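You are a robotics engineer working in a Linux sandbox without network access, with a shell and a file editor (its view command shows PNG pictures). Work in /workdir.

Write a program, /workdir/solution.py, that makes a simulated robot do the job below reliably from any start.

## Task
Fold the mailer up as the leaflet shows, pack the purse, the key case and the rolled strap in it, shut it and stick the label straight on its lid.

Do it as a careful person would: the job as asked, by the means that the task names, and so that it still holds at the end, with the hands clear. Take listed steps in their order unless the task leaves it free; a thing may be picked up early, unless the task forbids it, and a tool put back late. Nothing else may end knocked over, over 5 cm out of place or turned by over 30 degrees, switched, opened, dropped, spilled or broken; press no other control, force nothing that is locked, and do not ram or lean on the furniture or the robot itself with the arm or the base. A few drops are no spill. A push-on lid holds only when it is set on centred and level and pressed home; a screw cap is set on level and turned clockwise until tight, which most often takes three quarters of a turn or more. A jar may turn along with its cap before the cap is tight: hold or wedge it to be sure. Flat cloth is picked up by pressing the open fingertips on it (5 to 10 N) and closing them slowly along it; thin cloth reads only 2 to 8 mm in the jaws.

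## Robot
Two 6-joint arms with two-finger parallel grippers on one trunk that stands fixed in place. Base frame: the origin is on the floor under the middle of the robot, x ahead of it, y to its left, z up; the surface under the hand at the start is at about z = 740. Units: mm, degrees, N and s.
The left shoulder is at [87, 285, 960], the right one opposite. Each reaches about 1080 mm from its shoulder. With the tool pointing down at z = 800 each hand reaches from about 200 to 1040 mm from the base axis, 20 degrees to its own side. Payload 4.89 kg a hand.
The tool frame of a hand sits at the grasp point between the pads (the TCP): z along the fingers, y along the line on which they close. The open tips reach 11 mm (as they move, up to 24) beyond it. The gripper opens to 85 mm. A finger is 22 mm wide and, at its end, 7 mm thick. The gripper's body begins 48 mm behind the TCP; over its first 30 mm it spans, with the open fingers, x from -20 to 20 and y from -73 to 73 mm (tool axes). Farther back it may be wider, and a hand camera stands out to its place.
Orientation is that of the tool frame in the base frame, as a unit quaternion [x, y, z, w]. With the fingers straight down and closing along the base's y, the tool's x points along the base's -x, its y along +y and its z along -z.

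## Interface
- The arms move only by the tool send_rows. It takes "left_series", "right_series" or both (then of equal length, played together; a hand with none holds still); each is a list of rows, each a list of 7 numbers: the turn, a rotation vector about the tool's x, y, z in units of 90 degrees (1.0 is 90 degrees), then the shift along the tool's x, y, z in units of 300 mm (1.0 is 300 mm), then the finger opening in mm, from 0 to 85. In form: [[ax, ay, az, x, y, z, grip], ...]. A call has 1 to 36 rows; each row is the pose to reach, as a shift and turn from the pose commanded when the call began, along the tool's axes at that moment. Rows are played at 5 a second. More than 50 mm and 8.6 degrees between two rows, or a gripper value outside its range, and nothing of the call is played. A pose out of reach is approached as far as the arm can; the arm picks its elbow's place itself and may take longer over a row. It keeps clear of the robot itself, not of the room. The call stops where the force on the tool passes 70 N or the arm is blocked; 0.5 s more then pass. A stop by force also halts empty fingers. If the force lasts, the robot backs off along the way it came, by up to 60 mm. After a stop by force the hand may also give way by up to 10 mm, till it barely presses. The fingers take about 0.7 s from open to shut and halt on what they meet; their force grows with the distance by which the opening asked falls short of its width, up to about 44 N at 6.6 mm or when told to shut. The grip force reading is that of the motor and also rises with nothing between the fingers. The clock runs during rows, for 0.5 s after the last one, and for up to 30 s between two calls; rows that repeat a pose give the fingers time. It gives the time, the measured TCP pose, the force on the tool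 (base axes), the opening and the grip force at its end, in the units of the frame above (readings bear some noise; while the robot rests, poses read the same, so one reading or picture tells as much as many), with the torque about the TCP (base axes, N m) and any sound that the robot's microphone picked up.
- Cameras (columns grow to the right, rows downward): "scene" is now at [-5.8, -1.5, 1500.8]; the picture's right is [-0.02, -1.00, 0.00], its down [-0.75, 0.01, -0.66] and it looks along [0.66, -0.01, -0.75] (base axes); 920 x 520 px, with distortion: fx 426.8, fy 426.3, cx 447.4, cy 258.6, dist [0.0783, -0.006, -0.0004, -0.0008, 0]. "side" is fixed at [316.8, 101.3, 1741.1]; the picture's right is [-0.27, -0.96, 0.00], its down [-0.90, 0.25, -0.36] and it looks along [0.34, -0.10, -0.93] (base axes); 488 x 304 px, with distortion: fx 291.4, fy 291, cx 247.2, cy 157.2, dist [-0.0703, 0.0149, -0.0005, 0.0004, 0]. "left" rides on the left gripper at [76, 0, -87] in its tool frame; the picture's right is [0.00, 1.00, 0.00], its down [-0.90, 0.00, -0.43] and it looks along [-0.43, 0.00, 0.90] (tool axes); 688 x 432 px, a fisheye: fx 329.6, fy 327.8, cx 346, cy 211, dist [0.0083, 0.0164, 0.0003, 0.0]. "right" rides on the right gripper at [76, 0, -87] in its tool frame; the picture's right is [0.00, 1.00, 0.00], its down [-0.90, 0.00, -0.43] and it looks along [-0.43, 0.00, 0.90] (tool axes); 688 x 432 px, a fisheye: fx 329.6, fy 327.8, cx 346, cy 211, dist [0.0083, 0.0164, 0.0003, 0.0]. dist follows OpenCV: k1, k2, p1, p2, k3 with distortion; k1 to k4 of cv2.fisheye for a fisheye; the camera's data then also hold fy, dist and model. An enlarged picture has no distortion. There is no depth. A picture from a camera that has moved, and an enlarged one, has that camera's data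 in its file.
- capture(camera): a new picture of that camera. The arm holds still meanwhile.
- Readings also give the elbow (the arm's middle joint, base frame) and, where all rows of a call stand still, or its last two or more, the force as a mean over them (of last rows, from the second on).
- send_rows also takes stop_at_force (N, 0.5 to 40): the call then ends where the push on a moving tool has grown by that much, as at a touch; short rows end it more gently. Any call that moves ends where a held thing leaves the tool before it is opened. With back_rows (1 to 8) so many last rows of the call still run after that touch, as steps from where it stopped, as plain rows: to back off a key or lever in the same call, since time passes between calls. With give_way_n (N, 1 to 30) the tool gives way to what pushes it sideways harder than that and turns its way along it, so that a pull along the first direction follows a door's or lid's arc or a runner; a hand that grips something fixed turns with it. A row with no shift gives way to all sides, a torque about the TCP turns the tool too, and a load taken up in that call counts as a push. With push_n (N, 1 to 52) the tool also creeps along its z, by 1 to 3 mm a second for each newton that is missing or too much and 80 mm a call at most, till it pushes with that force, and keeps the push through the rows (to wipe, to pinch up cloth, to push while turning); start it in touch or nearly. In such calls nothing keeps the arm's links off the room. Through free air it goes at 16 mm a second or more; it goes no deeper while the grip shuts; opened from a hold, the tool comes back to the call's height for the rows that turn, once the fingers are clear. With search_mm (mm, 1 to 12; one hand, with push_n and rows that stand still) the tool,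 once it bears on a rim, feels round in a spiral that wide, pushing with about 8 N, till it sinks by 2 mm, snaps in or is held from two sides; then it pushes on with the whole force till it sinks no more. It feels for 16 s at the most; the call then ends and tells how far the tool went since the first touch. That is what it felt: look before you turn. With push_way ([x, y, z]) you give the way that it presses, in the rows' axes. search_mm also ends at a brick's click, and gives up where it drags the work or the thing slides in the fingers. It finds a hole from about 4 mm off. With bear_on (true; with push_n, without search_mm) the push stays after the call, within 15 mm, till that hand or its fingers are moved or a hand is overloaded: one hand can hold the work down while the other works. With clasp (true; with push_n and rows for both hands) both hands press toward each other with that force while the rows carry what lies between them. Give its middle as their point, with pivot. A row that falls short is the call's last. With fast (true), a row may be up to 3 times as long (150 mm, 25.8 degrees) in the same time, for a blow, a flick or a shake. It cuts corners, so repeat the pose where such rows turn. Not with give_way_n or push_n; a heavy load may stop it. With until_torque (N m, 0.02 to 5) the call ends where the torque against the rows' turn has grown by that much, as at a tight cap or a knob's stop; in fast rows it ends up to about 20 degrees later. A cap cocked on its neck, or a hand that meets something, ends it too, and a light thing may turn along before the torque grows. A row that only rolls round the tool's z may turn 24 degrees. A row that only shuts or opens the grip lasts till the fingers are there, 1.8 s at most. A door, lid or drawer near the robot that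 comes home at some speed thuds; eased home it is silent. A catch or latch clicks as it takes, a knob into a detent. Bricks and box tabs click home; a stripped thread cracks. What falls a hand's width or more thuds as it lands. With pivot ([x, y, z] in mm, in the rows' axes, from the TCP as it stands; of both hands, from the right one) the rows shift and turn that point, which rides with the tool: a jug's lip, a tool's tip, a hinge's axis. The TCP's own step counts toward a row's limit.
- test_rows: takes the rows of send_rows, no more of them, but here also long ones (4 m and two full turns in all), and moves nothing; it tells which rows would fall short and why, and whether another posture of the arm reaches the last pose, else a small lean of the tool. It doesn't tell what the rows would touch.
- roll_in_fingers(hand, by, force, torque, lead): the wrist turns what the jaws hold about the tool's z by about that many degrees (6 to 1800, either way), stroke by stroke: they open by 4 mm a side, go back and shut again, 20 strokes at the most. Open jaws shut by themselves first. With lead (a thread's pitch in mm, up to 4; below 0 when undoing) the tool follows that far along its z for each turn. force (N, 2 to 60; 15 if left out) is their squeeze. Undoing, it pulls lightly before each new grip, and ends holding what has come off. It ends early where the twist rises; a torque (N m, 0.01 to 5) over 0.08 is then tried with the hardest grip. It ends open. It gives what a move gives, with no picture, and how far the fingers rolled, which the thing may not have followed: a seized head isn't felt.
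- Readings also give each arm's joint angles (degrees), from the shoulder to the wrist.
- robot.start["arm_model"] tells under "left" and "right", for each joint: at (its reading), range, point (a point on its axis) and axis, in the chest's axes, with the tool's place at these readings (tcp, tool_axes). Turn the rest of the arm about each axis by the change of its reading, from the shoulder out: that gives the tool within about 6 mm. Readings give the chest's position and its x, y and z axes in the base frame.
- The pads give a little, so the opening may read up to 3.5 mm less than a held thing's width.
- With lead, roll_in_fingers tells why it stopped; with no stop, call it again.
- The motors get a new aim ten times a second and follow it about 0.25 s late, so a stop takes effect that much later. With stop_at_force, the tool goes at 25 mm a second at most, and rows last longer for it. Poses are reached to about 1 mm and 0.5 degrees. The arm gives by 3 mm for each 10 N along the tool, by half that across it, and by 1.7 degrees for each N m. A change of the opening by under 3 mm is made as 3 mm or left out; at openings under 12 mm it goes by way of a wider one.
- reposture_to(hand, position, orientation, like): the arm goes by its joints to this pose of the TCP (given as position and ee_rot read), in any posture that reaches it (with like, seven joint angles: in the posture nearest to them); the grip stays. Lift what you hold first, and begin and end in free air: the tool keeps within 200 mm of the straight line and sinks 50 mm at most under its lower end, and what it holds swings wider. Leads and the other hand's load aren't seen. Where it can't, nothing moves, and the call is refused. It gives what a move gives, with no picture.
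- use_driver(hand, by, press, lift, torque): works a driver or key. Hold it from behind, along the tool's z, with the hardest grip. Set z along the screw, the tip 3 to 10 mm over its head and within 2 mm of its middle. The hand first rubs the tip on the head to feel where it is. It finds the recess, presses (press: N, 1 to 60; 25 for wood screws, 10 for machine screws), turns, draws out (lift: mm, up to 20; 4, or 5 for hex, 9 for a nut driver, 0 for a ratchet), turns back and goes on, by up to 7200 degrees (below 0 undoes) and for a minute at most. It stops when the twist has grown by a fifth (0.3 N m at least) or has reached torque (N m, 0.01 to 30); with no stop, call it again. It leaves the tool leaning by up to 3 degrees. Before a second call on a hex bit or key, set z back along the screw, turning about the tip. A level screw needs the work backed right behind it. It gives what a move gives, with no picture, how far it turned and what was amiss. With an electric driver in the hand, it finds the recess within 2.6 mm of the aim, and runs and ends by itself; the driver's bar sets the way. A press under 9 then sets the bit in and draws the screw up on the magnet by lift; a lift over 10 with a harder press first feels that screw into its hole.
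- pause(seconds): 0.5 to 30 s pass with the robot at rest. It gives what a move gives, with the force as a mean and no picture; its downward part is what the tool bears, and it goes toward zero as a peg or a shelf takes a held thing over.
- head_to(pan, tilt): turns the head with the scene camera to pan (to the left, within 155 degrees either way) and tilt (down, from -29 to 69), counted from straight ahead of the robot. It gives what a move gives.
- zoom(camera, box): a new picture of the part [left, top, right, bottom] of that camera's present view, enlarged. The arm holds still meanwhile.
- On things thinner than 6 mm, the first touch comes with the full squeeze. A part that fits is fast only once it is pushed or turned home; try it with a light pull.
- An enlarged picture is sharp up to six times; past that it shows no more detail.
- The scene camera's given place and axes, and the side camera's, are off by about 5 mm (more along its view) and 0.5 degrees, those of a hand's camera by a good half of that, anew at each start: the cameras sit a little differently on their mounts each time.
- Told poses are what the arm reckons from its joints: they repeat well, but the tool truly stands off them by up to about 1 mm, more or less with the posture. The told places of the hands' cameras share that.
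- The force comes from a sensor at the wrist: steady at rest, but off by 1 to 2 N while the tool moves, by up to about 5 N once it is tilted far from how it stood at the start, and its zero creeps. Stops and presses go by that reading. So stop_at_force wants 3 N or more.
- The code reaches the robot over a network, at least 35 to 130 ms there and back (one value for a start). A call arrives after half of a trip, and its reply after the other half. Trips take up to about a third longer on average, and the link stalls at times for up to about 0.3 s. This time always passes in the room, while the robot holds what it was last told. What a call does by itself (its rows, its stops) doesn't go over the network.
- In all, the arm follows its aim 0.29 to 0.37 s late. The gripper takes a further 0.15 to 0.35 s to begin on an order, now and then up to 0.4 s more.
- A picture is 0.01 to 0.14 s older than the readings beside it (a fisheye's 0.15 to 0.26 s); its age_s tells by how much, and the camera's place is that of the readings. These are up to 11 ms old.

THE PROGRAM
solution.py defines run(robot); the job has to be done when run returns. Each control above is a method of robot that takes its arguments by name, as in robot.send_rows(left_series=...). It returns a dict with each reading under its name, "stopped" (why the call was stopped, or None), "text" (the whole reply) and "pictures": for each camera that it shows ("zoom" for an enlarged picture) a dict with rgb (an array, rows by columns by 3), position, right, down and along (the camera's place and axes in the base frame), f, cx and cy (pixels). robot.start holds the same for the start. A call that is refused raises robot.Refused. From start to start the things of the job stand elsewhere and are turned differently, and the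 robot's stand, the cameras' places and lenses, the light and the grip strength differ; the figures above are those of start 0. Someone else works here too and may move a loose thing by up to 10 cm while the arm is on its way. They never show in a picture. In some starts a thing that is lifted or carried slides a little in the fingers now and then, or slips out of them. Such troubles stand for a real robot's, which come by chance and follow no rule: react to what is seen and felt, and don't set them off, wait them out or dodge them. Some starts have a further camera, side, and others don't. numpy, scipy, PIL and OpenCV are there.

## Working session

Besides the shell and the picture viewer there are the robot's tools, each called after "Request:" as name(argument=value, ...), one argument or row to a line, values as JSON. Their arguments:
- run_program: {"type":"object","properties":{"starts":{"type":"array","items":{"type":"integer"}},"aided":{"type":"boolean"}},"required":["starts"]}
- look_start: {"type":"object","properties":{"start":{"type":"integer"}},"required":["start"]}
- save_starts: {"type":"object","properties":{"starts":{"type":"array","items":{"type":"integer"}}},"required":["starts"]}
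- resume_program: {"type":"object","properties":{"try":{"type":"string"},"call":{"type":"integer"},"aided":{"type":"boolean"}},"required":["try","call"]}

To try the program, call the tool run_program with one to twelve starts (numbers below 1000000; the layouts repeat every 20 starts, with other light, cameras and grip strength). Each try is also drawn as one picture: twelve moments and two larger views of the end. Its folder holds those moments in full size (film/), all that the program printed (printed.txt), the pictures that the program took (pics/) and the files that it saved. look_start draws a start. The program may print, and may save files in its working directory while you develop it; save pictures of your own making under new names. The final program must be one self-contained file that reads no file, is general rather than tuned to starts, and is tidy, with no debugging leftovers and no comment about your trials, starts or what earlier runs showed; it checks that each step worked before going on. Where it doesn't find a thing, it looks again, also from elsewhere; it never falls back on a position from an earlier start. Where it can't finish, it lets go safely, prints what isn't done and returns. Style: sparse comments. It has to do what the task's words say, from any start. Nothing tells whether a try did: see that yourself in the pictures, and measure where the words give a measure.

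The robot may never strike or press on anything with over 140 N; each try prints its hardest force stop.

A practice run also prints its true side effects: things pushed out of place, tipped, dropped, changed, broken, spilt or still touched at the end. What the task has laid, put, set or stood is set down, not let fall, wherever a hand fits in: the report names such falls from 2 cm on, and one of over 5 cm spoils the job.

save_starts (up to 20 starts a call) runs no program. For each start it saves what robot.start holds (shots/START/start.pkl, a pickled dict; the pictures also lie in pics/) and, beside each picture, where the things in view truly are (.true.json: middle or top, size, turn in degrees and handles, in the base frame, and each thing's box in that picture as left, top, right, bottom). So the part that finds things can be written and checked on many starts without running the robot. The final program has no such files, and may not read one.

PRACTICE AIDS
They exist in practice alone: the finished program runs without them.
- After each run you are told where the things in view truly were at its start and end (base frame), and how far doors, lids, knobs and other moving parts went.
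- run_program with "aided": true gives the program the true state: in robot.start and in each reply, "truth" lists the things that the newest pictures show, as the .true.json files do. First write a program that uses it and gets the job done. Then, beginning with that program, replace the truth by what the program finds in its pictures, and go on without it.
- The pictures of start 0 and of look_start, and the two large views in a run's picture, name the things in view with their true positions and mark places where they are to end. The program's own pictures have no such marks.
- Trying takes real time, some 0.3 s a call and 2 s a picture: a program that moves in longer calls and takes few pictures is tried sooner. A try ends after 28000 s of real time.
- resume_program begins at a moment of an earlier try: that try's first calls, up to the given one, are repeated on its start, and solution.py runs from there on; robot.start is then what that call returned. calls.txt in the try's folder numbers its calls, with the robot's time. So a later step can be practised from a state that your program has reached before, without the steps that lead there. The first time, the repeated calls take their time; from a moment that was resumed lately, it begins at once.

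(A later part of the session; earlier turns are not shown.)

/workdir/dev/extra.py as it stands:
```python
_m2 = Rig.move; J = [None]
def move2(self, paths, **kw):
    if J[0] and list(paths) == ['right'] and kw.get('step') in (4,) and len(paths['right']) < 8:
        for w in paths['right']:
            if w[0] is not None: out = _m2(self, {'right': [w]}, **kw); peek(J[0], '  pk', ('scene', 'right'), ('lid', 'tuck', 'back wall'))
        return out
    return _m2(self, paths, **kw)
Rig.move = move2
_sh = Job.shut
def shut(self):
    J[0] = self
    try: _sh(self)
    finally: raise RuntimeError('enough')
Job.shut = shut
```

```bash
cd /workdir && ls && ls dev && cat dev/mk.sh && wc -l src/*.py && cat src/g_job.py
```

```text
__pycache__
dev
pics
runs
shots
solution.py
src
start0
truthsum.py
arm.py
b_model_old.py
cal.pkl
cam.py
clear.py
devkit.py
devkit_old.py
e1.py
e2.py
e3.py
env.py
extra.py
extra_spoil.py
lab.py
layouts.json
lib0.py
lib1.py
m.py
m_fold.py
m_fold2.py
mk.sh
mont.py
pic.py
s1.py
s2.py
s3.py
s4.py
s5.py
show.sh
src_061
src_069
sum.py
t1.py
t10.py
t11.py
t12.py
t13.py
t14.py
t15.py
t16.py
t17.py
t18.py
t2.py
t3.py
t4.py
t5.py
t6.py
t7.py
t8.py
t9.py
#!/bin/bash
# mk.sh [last step] [run folder, first step]
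cd /workdir; cat src/*.py dev/devkit.py > solution.py; echo "LAST = ${1:-99}" >> solution.py
if [ -n "$2" ]; then python3 - "$2" "$3" <<'P'
import sys, pickle, base64, zlib
b = pickle.load(open(f'runs/{sys.argv[1]}/dev.pkl', 'rb'))['states'][int(sys.argv[2])]
open('solution.py', 'a').write(f"RESUME = ({sys.argv[2]}, {base64.b64encode(zlib.compress(b))!r})\n"); print('resume at call', pickle.loads(b)[0])
P
fi
[ -f dev/extra.py ] && cat dev/extra.py >> solution.py
python3 -m py_compile solution.py
   64 src/a_base.py
   64 src/b_model.py
  132 src/c_rig.py
  229 src/d_view.py
   91 src/e_eyes.py
  148 src/f_ways.py
  629 src/g_job.py
 1357 total


# ---------------------------------------------------------------- the job

Item = namedtuple("Item", "colour outline height width turn spot lean tilt")
ITEMS = {
    "purse": Item("red", oblong(53.5, 46.5, 5), 17, 50, 90, (-38, -17), 0, 9),
    "key case": Item("blue", oblong(70.5, 32.8, 5), 16, 72, 0, (0, 33), -25, 0),
    "rolled strap": Item("tan", oblong(50, 50, 25), 20, 52, None, (35, -17), 0, -9),
}
BOARD, FEEDER = 9, 75
LABEL, LABEL_SPOT = oblong(80, 46), np.array([20.0, 0, 0])
# name: colour, shape, height at which it is sought, least score
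THINGS = {"board": ("wood", prism(oblong(130, 260), BOARD), BOARD, 0.25),
          "label": ("white", prism(LABEL, FEEDER), FEEDER, 0.55),
          **{name: (item.colour, prism(item.outline, BOARD + 3, BOARD + item.height), 20, 0.33)
             for name, item in ITEMS.items()}}
STILL = [(None,)] * 3


def check(condition, complaint):
    if not condition:
        raise Trouble(complaint)


class Job:
    def __init__(self, robot):
        self.robot = robot
        self.rig = Rig(robot)
        self.eyes = Eyes(self.rig)
        self.folds = {}
        self.locked = set()
        self.holder = 0
        self.edge = None
        self.places = {}
        self.skew = None

    # ------------------------------------------------------------ looking

    def in_table_frame(self, paths):
        place = self.rig.place
        self.rig.set_frame(0, 0, -90)
        try:
            self.rig.move(paths)
        finally:
            self.rig.set_frame(*place)

    def park(self):
        rig = self.rig
        rig.move({h: [([*rig.tip(h)[:2], max(rig.tip(h)[2], 240)],)] for h in HANDS})
        self.in_table_frame({h: [([s * 420, 540, 310], stance(), 0), *STILL[1:]] for s, h in HAND.items()})

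    def views(self):
        """Pictures of the whole table, each taken from another place than the last."""
        yield self.eyes.capture("scene")
        for s, hand in HAND.items():
            self.in_table_frame({hand: [([s * 170, 600, 310], stance(), 85), *STILL]})
            view = self.eyes.capture(hand)
            self.park()
            yield view

    def find(self, name, colour, shape, height, least, yaws=np.arange(-180, 0, 4)):
        for view in self.views():
            place, score = search(view, colour, shape, np.array([680, 0, 0]), (350, 620), yaws, 4, height)
            if score > least:
                return place
        raise Trouble(f"the {name} is nowhere to be seen")

    def find_all(self, names):
        self.park()
        yaws = self.rig.place[2] + np.arange(-80, 81, 4)
        self.rig.set_frame(*self.find("mailer", "green", mailer(self.folds), CARD, 0.4, yaws))
        self.look()
        self.places = {name: self.find(name, *THINGS[name]) for name in names}

    def look(self):
        """Makes the mailer's present place the frame, and measures those of its big folds that are still loose."""
        free = [name for name in ("front", "back", "left outer", "right outer", "tuck")
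                if name in self.folds and name not in self.locked]
        shapes = [mailer(self.folds, free), *[mailer(self.folds, free, ["front"])] * ("front" in self.folds)]
        prior = np.r_[self.rig.place, [self.folds[name] for name in free]]
        for _ in range(3):
            view = self.eyes.zoom("scene", np.vstack(shapes[0](prior, UP))[::10], 45)
            rough = search(view, "green", shapes[0], prior, 120, prior[2] + np.arange(-30, 31, 3), 4, CARD)[0]
            place, share = max((refine(view, "green", shapes, p) for p in (prior, rough)), key=lambda fit: fit[1])
            moved, prior = np.linalg.norm(place[:2] - prior[:2]), place
            if moved < 25:
                break
        check(share > 0.3, "the mailer doesn't look as it should")
        self.rig.set_frame(*place[:3])
        self.folds.update(zip(free, place[3:]))
        return view

    def expect(self, name, usual, least):
        """Checks that a fold has stayed, by its cut edge."""
        self.folds[name] = usual
        angle = fold_angle(self.look(), self.rig.place, self.folds, name)
        check(angle is not None and angle >= least, f"the {name} fold hasn't stayed")

    def survey(self):
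        rig, eyes = self.rig, self.eyes
        self.park()
        eyes.balance("scene", eyes.capture("scene"), grid(np.r_[600:860:8], np.r_[-520:520:8], TABLE))
        self.find_all(())
        place = rig.place
        points = np.vstack(mailer({})(place, UP))[::10]
        looks = [("scene", eyes.zoom("scene", points))]
        x, y = np.clip(placed(place, [0, 53, 0])[:2], (480, -60), (640, 60))
        for s, hand in HAND.items():
            for roll in (s, -s):
                self.in_table_frame({hand: [([-y, x, 240], stance(), 85),
                                            ([84 * roll - y, x, 230], stance(90 * roll)), *STILL]})
                looks.append((hand, eyes.zoom(hand, points)))
            eyes.balance(hand, looks[-1][1], placed(place, grid(np.r_[-205:-144:6, 145:206:6], np.r_[70:260:6], 0)))
            looks[-2][1].tint = looks[-1][1].tint
            self.park()
        check(eyes.calibrate(looks, place), "the cameras don't agree on the blank's place")
        rough = table_edge(eyes.capture("scene"), np.arange(300, place[0] - 50, 1.5), np.arange(-600, 600, 5.0))[0]
        view = eyes.zoom("scene", [[rough, y, TABLE] for y in (-330, 330)], 30)
        self.edge = table_edge(view, rough + np.arange(-15, 15, 0.5), np.arange(-330, 330, 3.0))
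        self.find_all(THINGS)

    # ------------------------------------------------------------ placing the mailer

    def room(self, cloud, place):
        """Clearance between points in the mailer's frame and the things on either side."""
        points, board, label = placed(place, cloud) - UP * TABLE, self.places["board"], self.places["label"]
        feeder = np.r_[placed(label, [0, 48, 0])[:2], label[2]]
        return min((np.abs((points - [*at[:2], 0]) @ turn(UP, at[2])) - half).max(1).min()
                   for at, half in ((board, (65, 130, BOARD)), (board, (40, 115, 30)), (feeder, (60, 71, FEEDER + 1))))

    def spot(self, inset, way, wanted, near, skews=(0,)):
        """A place `inset` from the table's edge and close to y = `near` with room for the mailer and a hand's way."""
        x, slope = self.edge
        cloud = np.vstack([card_points(self.folds), swept(way)])
        cloud = cloud[cloud[:, 2] < FEEDER + wanted]

        def merit(option):
            skew, place = option
            return min(self.room(cloud, place), wanted) - 0.3 * abs(skew) - 0.02 * abs(place[1] - near)
        return max([(skew, np.array([x + inset + slope * y, y, skew - 90 - np.degrees(slope)]))
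                    for y in np.arange(-140, 180, 4) for skew in skews], key=merit)[1]

    def square(self):
        """Slides the blank under the fingertips of both hands until its front wall overhangs the table's edge."""
        rig = self.rig
        goal = self.spot(80.5, back_way()[:8], 20, np.clip(rig.place[1], -30, 90))
        for _ in range(7):
            shift, spin = rig.local(goal)
            if abs(shift[0]) < 7 and abs(shift[1]) < 3 and abs(spin) < 1.5:
                return
            rig.move({h: [([s * 125, 0, 95], stance(0, 0, -12), 0)] for s, h in HAND.items()})
            self.look()
            shift, spin = rig.local(goal)
            rig.move({h: [([s * 125, 0, z], stance(0, 0, -12)) for z in (70, 20, 6, 6)] for s, h in HAND.items()})
            rig.move({h: [(None,)] * 5 for h in HANDS}, push_n=10, push_way=-UP)
            n = int((np.linalg.norm(shift) + 2.3 * abs(spin)) / 12) + 2
            steps = [(shift * f, turn(UP, spin * f)) for f in 1.2 * np.r_[1:n + 1, n] / n]
            rig.move({h: [(t + Q @ rig.tip(h), Q @ rig.attitude(h)) for t, Q in steps] for h in HANDS},
                     push_n=10, push_way=-UP)
            rig.move({h: [(rig.tip(h) + UP * 10,), (rig.tip(h) + UP * 90,)] for h in HANDS})
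            rig.set_frame(*goal)
            self.look()
        raise Trouble("the blank can't be squared up")

    def aside(self, s):
        return [s * 200, -80, 130], stance(), 0

    def release(self):
        s, self.holder = self.holder, 0
        if s:
            tip = self.rig.tip(HAND[s])
            self.rig.go(HAND[s], (tip, None, 10), (tip + [0, -2, 0], None, 28), *STILL[1:], (tip + [s * 15, -4, 70],),
                        self.aside(s))

    def hold(self, s, u=45, height=22, lean=15, opening=44):
        """Pinches the front wall with one hand and leaves the other free."""
        if self.holder == s:
            return
        rig, hand = self.rig, HAND[s]
        rig.go(hand, self.aside(s))
        self.release()
        self.look()
        at = np.array([s * u, -54, height])
        rig.go(hand, (at + [s * 15, -5, 75], stance(90 * s, lean * s), opening), (at + [0, (24 - opening) / 5, 0],),
               (at, None, 10), (at, None, 0), *STILL)
        check(0.8 < rig.width(hand) < 6, "the front wall isn't between the fingers")
        self.holder = s

    def carry(self, goal):
        """Slides the mailer along by its front wall."""
        rig, s = self.rig, self.holder
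        for _ in range(4):
            shift, spin = rig.local(goal)
            if abs(shift[0]) < 6 and abs(shift[1]) < 3 and abs(spin) < 2.5:
                return
            Q = turn(UP, spin)
            slipped = rig.move({h: [(shift + Q @ rig.tip(h), Q @ rig.attitude(h)), *STILL[1:]] for h in HANDS},
                               step=20, swing=4, carrying=True)
            check(not slipped and rig.width(HAND[s]) > 0.8, "the mailer slipped from the fingers")
            rig.set_frame(*goal)
            self.look()
        raise Trouble("the mailer doesn't follow the hand")

    def make_room(self, s, way, near=None, skews=(0,)):
        """Has the other hand hold the mailer at the table's edge, where one hand can go a way."""
        self.hold(-s)
        self.carry(self.spot(26.5, way, 14, self.rig.place[1] if near is None else near, skews))

    # ------------------------------------------------------------ folding

    def crease_back(self):
        """The lid can't be picked off the table, so the floor is tipped up instead and then rocked down."""
        rig = self.rig
        self.square()
        rig.go("right", *under(floor_way(0), 95)[:2])
        rig.press("left", -20, 88, stance(-90, -10, 16), 25)
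        rig.go("right", under(floor_way(0), 0)[2], *map(floor_way, np.r_[0:86:5, 88, 80:29:-10]),
               (floor_way(30)[0] + [0, -50, 0],))
        rig.lift("left", 110)
        rig.go("left", ([-45, 35, 110], stance()),
               *[(about_back(a, np.array([-45, 22, CARD])) + UP * (3 + 9 * np.sin(np.radians(a))),)
                 for a in np.r_[56:-1:-7, 0]])
        rig.bear("left", 25)
        rig.lift("left", 70)
        rig.move({h: [self.aside(s)] for s, h in HAND.items()})
        self.folds["back"] = 35
        self.look()
        check(self.folds["back"] > 29, "the back crease hasn't taken")

    def fold_front(self):
        rig, way = self.rig, front_way()
        self.square()
        rig.go("right", *under(way[0], 70)[:2])
        rig.press("left", -45, 22, stance(0, -12), 40)
        rig.go("right", under(way[0], 0)[2], *way)
        rig.wait(10)
        rig.go("right", *way[-2:7:-2], (way[7][0] + [0, -30, 30],), ([130, -100, 130], stance(0, 20, -20)))
        rig.lift("left", 90)
        self.expect("front", 86, 76)

    def fold_back(self):
        rig, way = self.rig, back_way()
        start, R = way[0]
        rig.go("right", ([170, 0, 170], R), ([170, 100, 170],), (start + [70, 0, 50],))
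        rig.press("left", -175, 0, stance(-90, -12), 35)
        rig.go("right", (start + [35, 0, 0],), *way)
        rig.wait(12)
        rig.go("right", *way[-4:17:-1], *way[15:5:-2], (way[7][0] + [90, 0, 20],), ([200, -20, 170], stance()),
               self.aside(1))
        rig.lift("left", 110)
        self.folds["back"] = 88
        self.look()
        check(self.folds["back"] > 80, "the back wall doesn't stand")

    def fold_front_ear(self, s):
        way = front_ear_way(s)
        self.make_room(s, way)
        self.rig.go(HAND[s], *way, self.aside(s))
        self.expect(SIDE[s] + " front ear", 85, 72)

    def fold_back_ear(self, s):
        self.make_room(s, back_ear_way(s, 85), skews=(-12, -6, 0, 6, 12))
        self.rig.go(HAND[s], *back_ear_way(s, min(self.folds["back"], 88) - 2), self.aside(s))
        self.expect(SIDE[s] + " back ear", 85, 72)

    def stand_back(self, s):
        """Folding its ears leans the back wall out; it is pressed upright again by a wing."""
        self.hold(-s)
        R = stance(0, 25 * s)
        way = sweep(SIDE[s] + " wing", "back", np.r_[min(self.folds["back"], 85) - 15:88:6, 88], (s * 114, 180), R)
        out = way[0][0] + [s * 55, 0, 10]
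        self.rig.go(HAND[s], ([s * 175, 20, 125], R), (out,), *way, *way[-3::-2], (out,), ([s * 175, 20, 125],),
                    self.aside(s))
        self.look()
        check(81 < self.folds["back"] < 93, "the back wall isn't upright")

    def raise_side(self, s):
        # Where the table is near, the wrist clears its own shoulder only close to the middle.
        near = s * max(s * self.rig.place[1], 425 - self.edge[0])
        self.make_room(s, raise_way(s), near)
        self.rig.go(HAND[s], *raise_way(s), self.aside(s))
        self.folds[SIDE[s] + " outer"] = 38
        self.look()
        check(self.folds[SIDE[s] + " outer"] > 31, "the side hasn't stayed up")

    def roll_in(self, s):
        rig, hand = self.rig, HAND[s]
        self.make_room(s, roll_way(s))
        rig.go(hand, *roll_way(s))
        rig.go(hand, astride(s, 44, -3, 10, out=97), astride(s, 36, -7, 22, out=96), astride(s, 26, -12, 32),
               astride(s, 17.5, -14, 35), (None,), step=5, swing=3)
< truncated lines 373-421 >
...P)
        rig.lift("left", 110)
        self.find_all(self.places)

    def grasp(self, name, depth):
        """Takes an item with the left fingertips at `depth` over its underside."""
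        rig, item, place = self.rig, ITEMS[name], self.places[name]

        def pose(rise):
            shift, yaw = rig.local(place)
            spin = 0 if item.turn is None else wrap(yaw + item.turn, 180)
            return shift + UP * (self.resting_height(place) + depth + rise), turn(UP, spin) @ stance(0, 0, item.lean)

        for _ in range(3):
            rig.go("left", (*pose(85), min(85, item.width + 24)), *STILL[1:])
            before, (place, share) = place, self.sight(item, place, self.resting_height(place))
            check(share > 0.4, f"the {name} isn't where it was")
            if np.linalg.norm(place[:2] - before[:2]) < 12:
                break
        rig.go("left", pose(55), pose(25))
        check(not rig.go("left", pose(0), stop_at_force=8), f"the fingers came down on the {name}")
        rig.go("left", (None, None, item.width - 9), *STILL)
        check(abs(rig.width("left") - item.width + 2) < 6, f"the {name} isn't between the fingers")

    def bring(self, name, *waypoints, **options):
        stopped = self.rig.go("left", *waypoints, carrying=True, **options) or ""
        check("held thing" not in stopped and self.rig.width("left") > ITEMS[name].width - 8,
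              f"the {name} slipped from the fingers")

    def put_in(self, name):
        rig, item = self.rig, ITEMS[name]
        R, depth = stance(0, 0, item.lean), 6 - 0.04 * item.lean
        gate, over = np.array([-215, -25, 90]), np.array([item.spot[0] * 0.7, -14, 90])
        rig.go("left", (gate + UP * 55, R))
        self.grasp(name, depth)
        home, grasp = rig.tip("left"), rig.attitude("left")
        self.bring(name, (home + UP * 30,), ([*home[:2], 90],), (gate, R), (over,), *STILL[1:])
        held, share = self.sight(item, np.r_[placed(rig.place, over)[:2], 0], over[2] - depth, 45)
        slide = rig.local(held)[0] - over
        slide *= [0, share > 0.3 and abs(slide[1]) > 6, 0]
        # Tilting about the outer edge sets that edge down first and keeps the hand off the side wall.
        T = turn([0, 1, 0], item.tilt)
        edge = np.array([item.spot[0] + np.sign(item.tilt) * (item.width / 2 - 4), item.spot[1], CARD])
        to = edge + T @ ([*item.spot, depth + CARD] - edge) - [0, max(slide[1], -5), 0]
        if share > 0.3 and -8 < slide[1] < 18:
            self.bring(name, ([over[0], min(to[1], -10), 85], T @ R), (to + [-to[0] * 0.15, 0, 30],), (to + UP * 6,),
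                       (to - UP * 4,), stop_at_force=4)
        if rig.tip("left")[2] > to[2] + 22:
            self.bring(name, (over, R), (gate,), ([*home[:2], 90], grasp), (home - grasp @ R.T @ slide + UP * 30,))
            raise Trouble(f"the {name} sits askew in the fingers")
        rig.go("left", (rig.tip("left") + UP, None, rig.width("left") + 6), *STILL, (to + T @ UP * 30,),
               (over + [0, 0, 20], R), (None, None, 85), *STILL[1:])
        self.places[name], share = self.sight(item, np.r_[placed(rig.place, [*item.spot, 0])[:2], 0], CARD)
        rig.go("left", (gate + UP * 15,))
        within = (np.abs(rig.local(self.places[name])[0][:2]) < (75, 50)).all()
        check(share > 0.25 and within, f"the {name} isn't to be seen in the box")

    def pack(self, name):
        if not self.lies_packed(name) and (np.abs(self.rig.local(self.places[name])[0][:2]) < (170, 110)).all():
            self.nudge(name)
        if not self.lies_packed(name):
            self.put_in(name)
        self.look()
        del self.places[name]

    # ------------------------------------------------------------ shutting

    def hold_packed(self, s):
        self.hold(s, u=28, height=28, lean=20, opening=30)

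    def fold_tuck(self):
        rig = self.rig
        self.hold_packed(-1)
        self.look()
        now = self.folds.get("tuck", 0)
        rig.go("right", (*on_tuck(now, 75), 40), on_tuck(now), (None, None, 10), (None, None, 0), *STILL)
        check(0.8 < rig.width("right") < 6, "the tuck flap isn't between the fingers")
        rig.go("right", *map(on_tuck, np.r_[np.linspace(now, 92, 14), np.linspace(85, 50, 6)]), (None, None, 24),
               *STILL[1:], on_tuck(50, 70))
        rig.go("right", ([200, 0, 200], stance(), 0))
        self.expect("tuck", 42, 33)

    def fold_wing(self, s):
        rig, way = self.rig, wing_way(s)
        self.hold_packed(-s)
        self.look()
        start, R = way[0]
        rig.go(HAND[s], ([s * 190, 0, 150], R, 0), (start + [s * 55, 15, 10],), (start + [0, 10, 0],), *way)
        rig.wait(4)
        rig.go(HAND[s], *way[-3:5:-2], (way[6][0] + [s * 50, 0, 20],), self.aside(s))
        self.expect(SIDE[s] + " wing", 95, 90)

    def reopen(self):
        """The tuck curls only against a lid that resists, so a half shut lid is pushed back by the tuck's edge."""
        rig = self.rig
        way = [(on_panel("tuck", {**ERECT, "lid": a, "tuck": 44}, 0, 262) + [0, -11, -18],)
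               for a in np.r_[self.folds["lid"]:-34:-6, -25:26:10]]
        rig.go("right", ([200, -95, 200], stance(0, 15), 0), ([0, -95, 200],))
        rig.press("left", -92, 0, stance(0, -30), 20, LID_TOP + 2)
        rig.go("right", (way[0][0] - [0, 10, 0],), *way, ([0, -60, 220],), ([200, -80, 220],), self.aside(1))
        rig.go("left", (rig.tip("left") + [-15, 0, 25],), self.aside(-1))
        self.folds["lid"] = 0
        self.locked -= {"back", "tuck"}

    def shut(self):
        rig = self.rig
        self.release()
        if 12 < self.folds.get("lid", 0) < 66:
            self.reopen()
        self.look()
        way, R = shut_way(), stance(-90, -32, 38)
        stop = touching("back", ERECT, (0, 90), R)
        rig.move({"right": [([60, -40, 240], stance(90, 0, 10), 40), (way[0][0] + [0, 8, 25], way[0][1])],
                  "left": [([-190, 20, 130], None, 0), ([-170, 120, 110], R), (stop + [-25, 22, 15],),
                           (stop + [0, 5, 0],), (stop + [0, -4, 0],)]})
        rig.go("right", *way, step=10)
        rig.go("right", on_lid(76, -15, 64, 40), on_lid(82, -8, 66, 40), step=4)
        rig.go("right", on_lid(82, -10, 68, 64), *STILL[1:], on_lid(90, -14, 72, 64), on_lid(95, -14, 72, 64), step=4)
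        rig.wait(10)
        tip = rig.tip("right")
        rig.move({"right": [(tip + UP * 8,), ([0, -50, 100],), ([0, -50, 230],), ([200, -80, 230], stance()),
                            self.aside(1), *STILL[1:]],
                  "left": [(stop + [-25, 22, 15],), ([-170, 120, 130],), self.aside(-1)]})
        self.folds.update({"back": 90, "lid": 90, "tuck": 92, "left wing": 92, "right wing": 92})
        self.locked.update(["back", "tuck"])
        self.look()
        lid = lid_angle(self.eyes.zoom("right", placed(rig.place, [[0, 0, 70]]), 110), rig.place, self.folds)
        if lid < 75:
            self.folds.update(lid=lid, tuck=44)
            raise Trouble("the lid hasn't stayed down")

    # ------------------------------------------------------------ labelling

    def take_label(self):
        """Pinches the edge that overhangs the feeder and peels it up. Gives the skew of the fingers on it."""
        rig, shape = self.rig, prism(LABEL, FEEDER)
        rough = self.find("label", *THINGS["label"])
        place, share = refine(self.eyes.zoom("scene", placed(rough, [[0, 0, FEEDER]]), 70), "white", [shape], rough)
        check(share > 0.6, "the label isn't clear to see")
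        rig.set_frame(*place)
        at, up = np.array([0, -9, FEEDER - 3.0]), [0, 23, FEEDER] + turn([1, 0, 0], -32) @ [0, -33, 0]
        rig.go("right", ([0, -20, 160], stance(90, 0, -40), 30))
        for skew in (0, -12, 12, -24, 24, -36, 36):
            R = level(32, skew)
            way = [(at - R[:, 2] * 30, R), (at - R[:, 2] * 12,), (at,), (None,)]
            rows = rig.series("right", rig.rows("right", [*way, (up,), (up + [0, -5, 25],)], 150, 25))
            if "fall short" not in self.robot.test_rows(right_series=rows)["text"]:
                break
        else:
            raise Trouble("the label is out of reach")
        rig.go("right", *way)
        rig.go("right", (at + UP * 6, None, 10), *STILL[1:], step=4)
        rig.go("right", (at + UP * 7, None, 0), *STILL)
        rig.go("right", (up,), (up + [0, -5, 25],), (up + [0, -5, 40],), step=6)
        return skew

    def sight_label(self, camera, shape, height):
        """The label's shift and turn from its spot on the lid."""
        rig = self.rig
        spot = np.r_[placed(rig.place, LABEL_SPOT)[:2], rig.place[2]]
        view = self.eyes.zoom(camera, placed(spot, [[0, 0, height]]), 70)
        rough = search(view, "white", shape, spot, 30, spot[2] + np.arange(-30, 31, 3), 1.5, height)[0]
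        place, share = refine(view, "white", [shape], rough, (5, 3, 2))
        shift, spin = rig.local(place)
        return shift - LABEL_SPOT, spin, share

    def lay_label(self):
        """Its glue clings to the lower finger, so the left hand holds the far part down while the right lets go."""
        rig = self.rig
        self.park()
        self.look()
        box = rig.place
        if self.skew is None:
            try:
                self.skew = self.take_label()
            finally:
                rig.set_frame(*box)
        far, slope = LABEL_SPOT + [0, 23, LID_TOP], turn([1, 0, 0], -30)
        touch, hold = far + slope @ [0, -33, 0], far + [0, -18, 3]
        rig.move({"right": [(touch + UP * 60, level(30, self.skew)), (touch + UP * 12,), *STILL[1:]],
                  "left": [([-100, 80, 150], stance(0, 0, 30), 44), (hold + [0, 35, 45],)]})
        rim = (np.c_[LABEL, 0 * LABEL[:, 0]] - [0, 23, 0]) @ slope.T + [0, 23, LID_TOP + 12]
        for _ in range(3):
            shift, spin, share = self.sight_label("left", lambda place, eye: [placed(place, rim)], LID_TOP + 23)
            if share < 0.25:
                self.skew = None
                raise Trouble("the label isn't in the fingers")
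            Q = turn(UP, -spin)
            touch = LABEL_SPOT + Q @ (touch - LABEL_SPOT - shift)
            rig.go("right", (touch + UP * 12, Q @ rig.attitude("right")), *STILL[1:])
            if abs(spin) < 1 and np.linalg.norm(shift) < 2:
                break
        low = touch + [0, -2, -7]
        rig.go("right", (touch,), (low,), (None,), step=2)
        rig.go("left", (hold + UP * 14,), (hold + UP * 3,), (None,))
        rig.bear("left", 10)
        rig.go("right", (low + [0, -2.5, 4.3], None, 10), *STILL)
        rig.shift("right", [0, -24, 3], step=3)
        rig.go("right", ([30, -40, 110],), ([170, -40, 150], stance(90, 10), 0))
        rig.lift("left", 110)
        self.places = {}
        check(self.sight_label("scene", prism(LABEL, LID_TOP), LID_TOP)[2] > 0.3, "the label hasn't stayed on the lid")

    def smooth_label(self):
        rig, u = self.rig, LABEL_SPOT[0]
        for v in (0, -15):
            rig.go("left", ([u, v, 75], stance(), 44), ([u, v, LID_TOP + 3],), (None,))
            rig.bear("left", 10, 4)
            rig.lift("left", 75)
        rig.go("left", ([-90, 0, 90], stance(-90, -20), 0), ([-90, 0, 65],), (None,))
        rig.bear("left", 18)
        for v in (15, 0, -15):
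            rig.go("right", ([u - 32, v, 80], stance(0, 12)), ([u - 32, v, LID_TOP + 3],), (None,))
            rig.go("right", *[(None,)] * 4, ([u + 32, v, LID_TOP + 3],), step=8, push_n=8, push_way=-UP)
            rig.lift("right", 80)
        rig.go("right", self.aside(1))
        rig.lift("left", 130)
        self.park()
        self.look()
        shift, spin, share = self.sight_label("scene", prism(LABEL, LID_TOP), LID_TOP)
        check(share > 0.7 and abs(spin) < 5 and np.linalg.norm(shift) < 15, "the label isn't flat and straight")

    # ------------------------------------------------------------ the whole

    def steps(self):
        return [("survey the table", self.survey),
                ("crease the back", self.crease_back),
                ("fold up the front wall", self.fold_front),
                ("fold up the back wall", self.fold_back),
                ("fold in the right front ear", self.fold_front_ear, 1),
                ("fold in the right back ear", self.fold_back_ear, 1),
                ("fold in the left front ear", self.fold_front_ear, -1),
                ("fold in the left back ear", self.fold_back_ear, -1),
                ("stand the back wall upright", self.stand_back, -1),
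                ("raise the left side", self.raise_side, -1),
                ("raise the right side", self.raise_side, 1),
                ("roll in the right side", self.roll_in, 1),
                ("roll in the left side", self.roll_in, -1),
                ("move the box back from the edge", self.set_back),
                *[(f"pack the {name}", self.pack, name) for name in ITEMS],
                ("fold the tuck flap", self.fold_tuck),
                ("fold the right wing", self.fold_wing, 1),
                ("fold the left wing", self.fold_wing, -1),
                ("shut the lid", self.shut),
                ("lay the label on the lid", self.lay_label),
                ("rub the label down", self.smooth_label)]

    def withdraw(self):
        """Sets down or lets go of what the hands hold, and takes them clear."""
        rig, self.holder = self.rig, 0
        for hand in HANDS:
            rig.resync(hand)
            width = rig.width(hand)
            if width > rig.grip[hand] + 3 and width > 15:
                rig.go(hand, ([*rig.tip(hand)[:2], 4],), stop_at_force=4, carrying=True)
            if width > rig.grip[hand] + 0.8:
                rig.go(hand, (None, None, min(85, max(24, width + 8))), *STILL)
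        try:
            rig.move({h: [(rig.tip(h) - rig.attitude(h)[:, 2] * 70,)] for h in HANDS})
            self.park()
        except Trouble:
            for s, hand in HAND.items():
                rig.unwind(hand, [540, -s * 420, TABLE + 330])

    def attempt(self, name, step, *args):
        """Tries a step a few times, finding everything anew after each failure."""
        for again in range(6 if step == self.pack else 4):
            try:
                if again and self.edge:
                    self.find_all(self.places)
                step(*args)
                return True
            except (Trouble, self.robot.Refused) as trouble:
                print(f"Trying to {name}: {trouble}")
            try:
                self.withdraw()
            except (Trouble, self.robot.Refused) as trouble:
                print(f"Taking the hands clear: {trouble}")
        return False


def run(robot):
    job = Job(robot)
    steps = job.steps()
    for n, step in enumerate(steps):
        if not job.attempt(*step):
            print("Not done:", ", ".join(name for name, *_ in steps[n:]))
            return
    print("The mailer is folded, packed, shut and labelled.")
```

```bash
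cd /workdir && sed -n 280,345p src/g_job.py; cat src/a_base.py src/b_model.py src/c_rig.py
```

```text
        near = s * max(s * self.rig.place[1], 425 - self.edge[0])
        self.make_room(s, raise_way(s), near)
        self.rig.go(HAND[s], *raise_way(s), self.aside(s))
        self.folds[SIDE[s] + " outer"] = 38
        self.look()
        check(self.folds[SIDE[s] + " outer"] > 31, "the side hasn't stayed up")

    def roll_in(self, s):
        rig, hand = self.rig, HAND[s]
        self.make_room(s, roll_way(s))
        rig.go(hand, *roll_way(s))
        rig.go(hand, astride(s, 44, -3, 10, out=97), astride(s, 36, -7, 22, out=96), astride(s, 26, -12, 32),
               astride(s, 17.5, -14, 35), (None,), step=5, swing=3)
        rig.go(hand, astride(s, 13, 0, 30), astride(s, 13, 0, 24), astride(s, 9.5, 0, 24, 7), *STILL[1:],
               step=5, swing=3)
        rig.go(hand, astride(s, 9.5, 0, 53, 7), step=3)
        rig.go(hand, astride(s, 9.5, 0, 46, 7), astride(s, 9.5, 0, 46, 24), (None,), astride(s, 9.5, 0, -25, 24))
        check(rig.clicks, "the tabs haven't clicked home")
        rig.go(hand, ([s * 86, 0, 75], stance(0, 8 * s), 0), ([s * 86, 0, 61],), (None,))
        rig.go(hand, *STILL * 10, push_n=20, push_way=-UP)
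        rig.go(hand, (rig.tip(hand) + UP * 40,), self.aside(s))
        side = [name for name in ERECT if name.startswith(SIDE[s])]
        self.folds.update(dict.fromkeys(["front", *side], 90))
        self.locked.update(["front", *side])
        self.look()
        rig.clicks = 0

    def set_back(self):
        self.hold(self.holder or 1)
        self.carry(self.spot(max(70, 500 - self.edge[0]), wing_way(-1) + wing_way(1), 45, 10))
        self.release()
        self.find_all(self.places)

    # ------------------------------------------------------------ packing

    def resting_height(self, place):
        board = self.places["board"]
        if (np.abs(np.r_[place[:2] - board[:2], 0] @ turn(UP, board[2]))[:2] < (65, 130)).all():
            return BOARD
        return CARD if (np.abs(self.rig.local(place)[0][:2]) < (85, 53)).all() else 0

    def sight(self, item, place, rest, span=110):
        """An item's place as the left hand sees it near where it is expected, and the share of it that fits."""
        shape = prism(item.outline, rest + 2.5, rest + item.height)
        view = self.eyes.zoom("left", placed(place, [[0, 0, rest]]), max(span, 60))
        rough = search(view, item.colour, shape, place, span, np.arange(-180, 0, 6), 2.5, rest + 10)[0]
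        return refine(view, item.colour, [shape], rough, (5, 4, 3))

    def lies_packed(self, name):
        shift, yaw = self.rig.local(self.places[name])
        return (np.abs(ITEMS[name].outline @ turn(UP, yaw)[:2, :2].T + shift[:2]) < (88, 56)).all()

    def nudge(self, name):
        """Drags an item that lies against the box's wall to where it is packed or can be taken."""
        rig, item = self.rig, ITEMS[name]
        at = rig.local(self.places[name])[0]
        within = (np.abs(at[:2]) < (90, 54)).all()
        R = stance(0, 0, -20) if within else stance(90 * np.sign(at[0]), 15 * np.sign(at[0]))
        rig.go("left", (at + UP * 110, R, 0))
        rig.go("left", (at + UP * 10,), stop_at_force=3)
        goal = item.spot if within else (200 * np.sign(at[0]), at[1])
        rig.go("left", *STILL, ([*goal, rig.tip("left")[2]],), step=8, push_n=4, push_way=-UP)
        rig.lift("left", 110)
        self.find_all(self.places)

    def grasp(self, name, depth):
"""Fold a roll-end mailer, pack it, shut it and label it with two arms.

Work is planned in the mailer's frame: u to the right, v toward the lid, w up from the table.
"""
import copy
import re
from collections import namedtuple

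import cv2
import numpy as np
from scipy.spatial.transform import Rotation

HANDS = ("left", "right")
HAND = {-1: "left", 1: "right"}
SIDE = {-1: "left", 1: "right"}
UP = np.array([0.0, 0.0, 1.0])
TABLE = 740.0


class Trouble(Exception):
    pass


def unit(v):
    v = np.asarray(v, float)
    return v / np.linalg.norm(v)


def turn(axis, degrees):
    return cv2.Rodrigues(unit(axis) * np.radians(degrees))[0]


def wrap(degrees, period=360.0):
    return (degrees + period / 2) % period - period / 2


def stance(roll=0.0, lean_u=0.0, lean_v=0.0):
    """Tool orientation: fingers down, camera toward -v, rolled about w, the wrist then leant along u and v."""
    down = turn(UP, roll) @ np.array([[0.0, -1.0, 0.0], [-1.0, 0.0, 0.0], [0.0, 0.0, -1.0]])
    return Rotation.from_rotvec(np.radians([-lean_v, lean_u, 0.0])).as_matrix() @ down


def tip_reach(grip):
    """How far the fingertips stand beyond the TCP."""
    return np.sqrt(57.5 ** 2 - (37 - (85.4 - grip) / 2) ** 2) - 33


def finger_points(grip, side):
    """Points on one finger and its links, in tool axes from the middle between the tips."""
    depths = np.r_[0, 0.7, 1.5, 3, 5, 6, 7:95:1.5]
    outer = np.interp(depths, [0, 6, 7, 39, 49, 94], [grip / 2 + 6.5, grip / 2 + 6.5, grip / 2 + 13, grip / 2 + 13,
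                                                      30 + 0.42 * grip, 62 + 0.13 * grip])
    wide = np.interp(depths, [0, 0.7, 1.5, 3, 5, 39, 44, 69, 94], [6, 8.5, 9.6, 10.6, 11, 11, 13, 19, 28])
    return np.array([[x * w, side * (grip / 2 + y * (o - grip / 2)), -d]
                     for d, o, w in zip(depths, outer, wide) for x in (-1, 0, 1) for y in (0, 0.5, 1)])


def inside(outline, points):
    """Which points lie in a convex outline."""
    edges = np.roll(outline, -1, 0) - outline
    rel = points[:, None, :] - outline
    cross = edges[:, 0] * rel[..., 1] - edges[:, 1] * rel[..., 0]
    return (cross >= 0).all(1) | (cross <= 0).all(1)


# ---------------------------------------------------------------- the mailer

CARD = 3.0


def mirrored(half):
    return half + [(-u, v) for u, v in half[::-1]]


def build_net():
    """name: (parent, a point of the crease, direction away from the crease, outline), all as the blank lies flat."""
    net = {
        "floor": (None, (0, 0), (0, 1), mirrored([(93.3, -54), (93.3, 54)])),
        "front": ("floor", (0, -54), (0, -1), mirrored([(89.9, -108.8), (89.9, -54)])),
        "back": ("floor", (0, 54), (0, 1), mirrored([(89.9, 54), (89.9, 109)])),
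        "lid": ("back", (0, 109), (0, 1), mirrored([(82, 109), (82, 213.6)])),
        "tuck": ("lid", (0, 213.6), (0, 1), mirrored([(77.3, 213.6), (77.3, 241), (75.4, 249), (70.7, 255.6),
                                                      (63.8, 260.2), (55.4, 262.1)])),
    }
    ear = [(89.9, 57.4), (139.7, 57.4), (139.7, 90.6), (115, 104.7), (89.9, 106.8)]
    parts = {
        "front ear": ("front", 89.9, [(u, -v) for u, v in ear]),
        "back ear": ("back", 89.9, ear),
        "outer": ("floor", 93.3, [(93.3, -55), (148.2, -55), (148.2, 55), (93.3, 55)]),
        "top": ("{} outer", 148.2, [(148.2, -51.3), (155.1, -51.3), (155.1, 51.3), (148.2, 51.3)]),
        "inner": ("{} top", 155.1, [(155.1, -51.2), (208, -48.3), (208, 48.3), (155.1, 51.2)]),
        "wing": ("lid", 82, [(82, 111), (95.5, 115.7), (104.4, 122.3), (113.5, 132.4), (121, 143.4), (127.8, 156),
                             (127.8, 191), (82, 206.7)]),
    }
    for s, side in SIDE.items():
        for name, (parent, crease, outline) in parts.items():
            net[f"{side} {name}"] = (parent.format(side), (s * crease, 0), (s, 0), [(s * u, v) for u, v in outline])
    return {k: (p, np.array([*o, 0.0]), np.array([*d, 0.0]), np.array(e, float)) for k, (p, o, d, e) in net.items()}


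NET = build_net()


def panel_pose(name, folds):
    """Rotation and shift that take a panel's flat mid-plane into the mailer's frame."""
    parent, origin, away, _ = NET[name]
    if parent is None:
        return np.eye(3), UP * CARD / 2
    R, t = panel_pose(parent, folds)
    fold = turn(np.cross(away, UP), folds.get(name, 0.0))
    return R @ fold, t + R @ (origin - fold @ origin)


def on_panel(name, folds, u, v, off=0.0):
    R, t = panel_pose(name, folds)
    return R @ [u, v, off] + t


def touching(name, folds, at, R, grip=0.0, finger=0, gap=0.0, also=()):
    """Place of the tips at which the hand bears on a panel's outer face, with a tip (or both) over the flat point `at`."""
    cloud = np.vstack([finger_points(grip, s) for s in ((finger,) if finger else (-1, 1))])
    cloud = cloud[cloud[:, 2] > -40]
    tip = np.array([0, finger * (grip / 2 + 3.2), 0])
    P, t = panel_pose(name, folds)
    local = (cloud - tip) @ R.T @ P
    over = np.any([inside(NET[n][3], local[:, :2] + at) for n in (name, *also)], axis=0)
    return P @ [*at, -CARD / 2 - gap - local[over, 2].max()] + t - R @ tip


# ---------------------------------------------------------------- moving the hands

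class Rig:
    """Moves the fingertips along waypoints (place, orientation, opening) given in a frame on the table."""

    def __init__(self, robot):
        self.robot = robot
        self.reply = robot.start
        self.clicks = 0
        self.set_frame(0, 0, -90)
        self.aim = {h: self.measured(h) for h in HANDS}
        self.grip = {h: float(np.clip(robot.start[h + "_grip_width"], 0, 85)) for h in HANDS}

    def set_frame(self, x, y, yaw):
        self.place = np.array([x, y, yaw], float)
        self.origin, self.axes = np.array([x, y, TABLE]), turn(UP, yaw)

    def local(self, place):
        """Shift and turn from the frame to a place (x, y, yaw) on the table."""
        return self.axes.T @ np.r_[place[:2] - self.place[:2], 0], wrap(place[2] - self.place[2])

    def measured(self, hand):
        return (np.array(self.reply[hand + "_position"], float),
                Rotation.from_quat(self.reply[hand + "_ee_rot"]).as_matrix())

    def tip(self, hand, measured=False):
        p, R = self.measured(hand) if measured else self.aim[hand]
        return self.axes.T @ (p + R[:, 2] * tip_reach(self.grip[hand]) - self.origin)

    def attitude(self, hand):
        return self.axes.T @ self.aim[hand][1]

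    def force(self, hand):
        return self.axes.T @ np.array(self.reply[hand + "_force"])

    def width(self, hand):
        return self.reply[hand + "_grip_width"]

    def resync(self, hand, loaded=False):
        p, R = self.measured(hand)
        load = R.T @ np.array(self.reply[hand + "_force"])
        self.aim[hand] = (p - R @ (load * [0.15, 0.15, 0.3]) * loaded, R)

    def rows(self, hand, waypoints, step, swing):
        tip, R, grip = self.tip(hand), self.attitude(hand), self.grip[hand]
        out = []
        for point in waypoints:
            to, R1, grip1 = (*point, None, None)[:3]
            to = tip if to is None else np.asarray(to, float)
            R1 = R if R1 is None else R1
            grip1 = grip if grip1 is None else float(grip1)
            spin = Rotation.from_matrix(R.T @ R1).as_rotvec()
            span = np.linalg.norm(to - tip) + abs(tip_reach(grip1) - tip_reach(grip))
            n = max(1, int(np.ceil(max(span / step, np.degrees(np.linalg.norm(spin)) / swing) - 1e-6)))
            for f in np.arange(1, n + 1) / n:
                Ri = self.axes @ R @ Rotation.from_rotvec(spin * f).as_matrix()
                g = grip + (grip1 - grip) * f
                out.append((self.origin + self.axes @ (tip + (to - tip) * f) - Ri[:, 2] * tip_reach(g), Ri, g))
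            tip, R, grip = to, R1, grip1
        return out

    def series(self, hand, rows):
        p0, R0 = self.aim[hand]
        return [[*(Rotation.from_matrix(R0.T @ R).as_rotvec() / (np.pi / 2)).tolist(),
                 *(R0.T @ (p - p0) / 300).tolist(), float(g)] for p, R, g in rows]

    def move(self, paths, step=44.0, swing=8.3, carrying=False, **options):
        """paths: hand -> waypoints, played together. Returns why the move stopped early, if it did."""
        plans = {h: self.rows(h, w, step, swing) for h, w in paths.items()}
        count = max(map(len, plans.values()))
        for rows in plans.values():
            rows += [rows[-1]] * (count - len(rows))
        if "push_way" in options:
            options["push_way"] = (self.attitude(next(iter(plans))).T @ unit(options["push_way"])).tolist()
        done = 0
        while done < count:
            chunk = {h: rows[done:done + 36] for h, rows in plans.items()}
            self.note(self.robot.send_rows(**{h + "_series": self.series(h, r) for h, r in chunk.items()}, **options))
            stopped, short = self.reply["stopped"], "out of reach" in self.reply["text"]
            for h, rows in chunk.items():
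                self.aim[h], self.grip[h] = rows[-1][:2], rows[-1][2]
                rests = len(rows) > 2 and np.allclose(rows[-1][0], rows[-3][0])
                free = rests and self.tip(h)[2] > 100 and np.linalg.norm(self.force(h)) < 3
                if free or stopped or short or "push_n" in options:
                    self.resync(h, loaded="push_n" in options)
            if stopped and "held thing" in stopped and not carrying:
                # Fingertips that only bear on the card count as holding it: go on from where the hands are.
                row = int(re.search(r"row (\d+)", stopped).group(1))
                gaps = [max(np.linalg.norm(rows[i][0] - self.aim[h][0]) for h, rows in chunk.items())
                        for i in range(row)]
                done += max(1, row - 1 - int(np.argmin(gaps[::-1])))
            elif short or (stopped and "passed its limit" in stopped) or (stopped and "block" in stopped):
                raise Trouble(stopped or "a pose was out of reach")
            elif stopped:
                return stopped
            else:
                done += 36
        return None

    def note(self, reply):
        self.reply = {**self.reply, **reply}
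        self.clicks += sum(line.count("click") for line in reply["text"].splitlines() if line.startswith("heard"))

    def go(self, hand, *waypoints, **options):
        return self.move({hand: waypoints}, **options)

    def shift(self, hand, by, **options):
        return self.go(hand, (self.tip(hand) + by,), **options)

    def bear(self, hand, newtons, rows=6):
        self.go(hand, *[(None,)] * rows, push_n=newtons, push_way=-UP, bear_on=True)

    def press(self, hand, u, v, R, newtons, height=CARD):
        """Holds the card down with the shut fingers."""
        self.go(hand, ([u, v, height + 65], R, 0), ([u, v, height + 17],), ([u, v, height + 3],), (None,))
        self.bear(hand, newtons)

    def lift(self, hand, height):
        self.resync(hand)
        self.go(hand, (self.tip(hand) + UP * 15,), ([*self.tip(hand)[:2], height],), (None,), (None,))
        self.resync(hand)

    def unwind(self, hand, position):
        """Goes by the joints to a place in the base frame, in the posture that the arm began in."""
        start = self.robot.start
        self.note(self.robot.reposture_to(hand=hand, position=position, orientation=[0, 1, 0, 0],
                                          like=list(start[hand + "_joint angles"])))
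        self.resync(hand)

    def wait(self, seconds):
        self.note(self.robot.pause(seconds=seconds))
```

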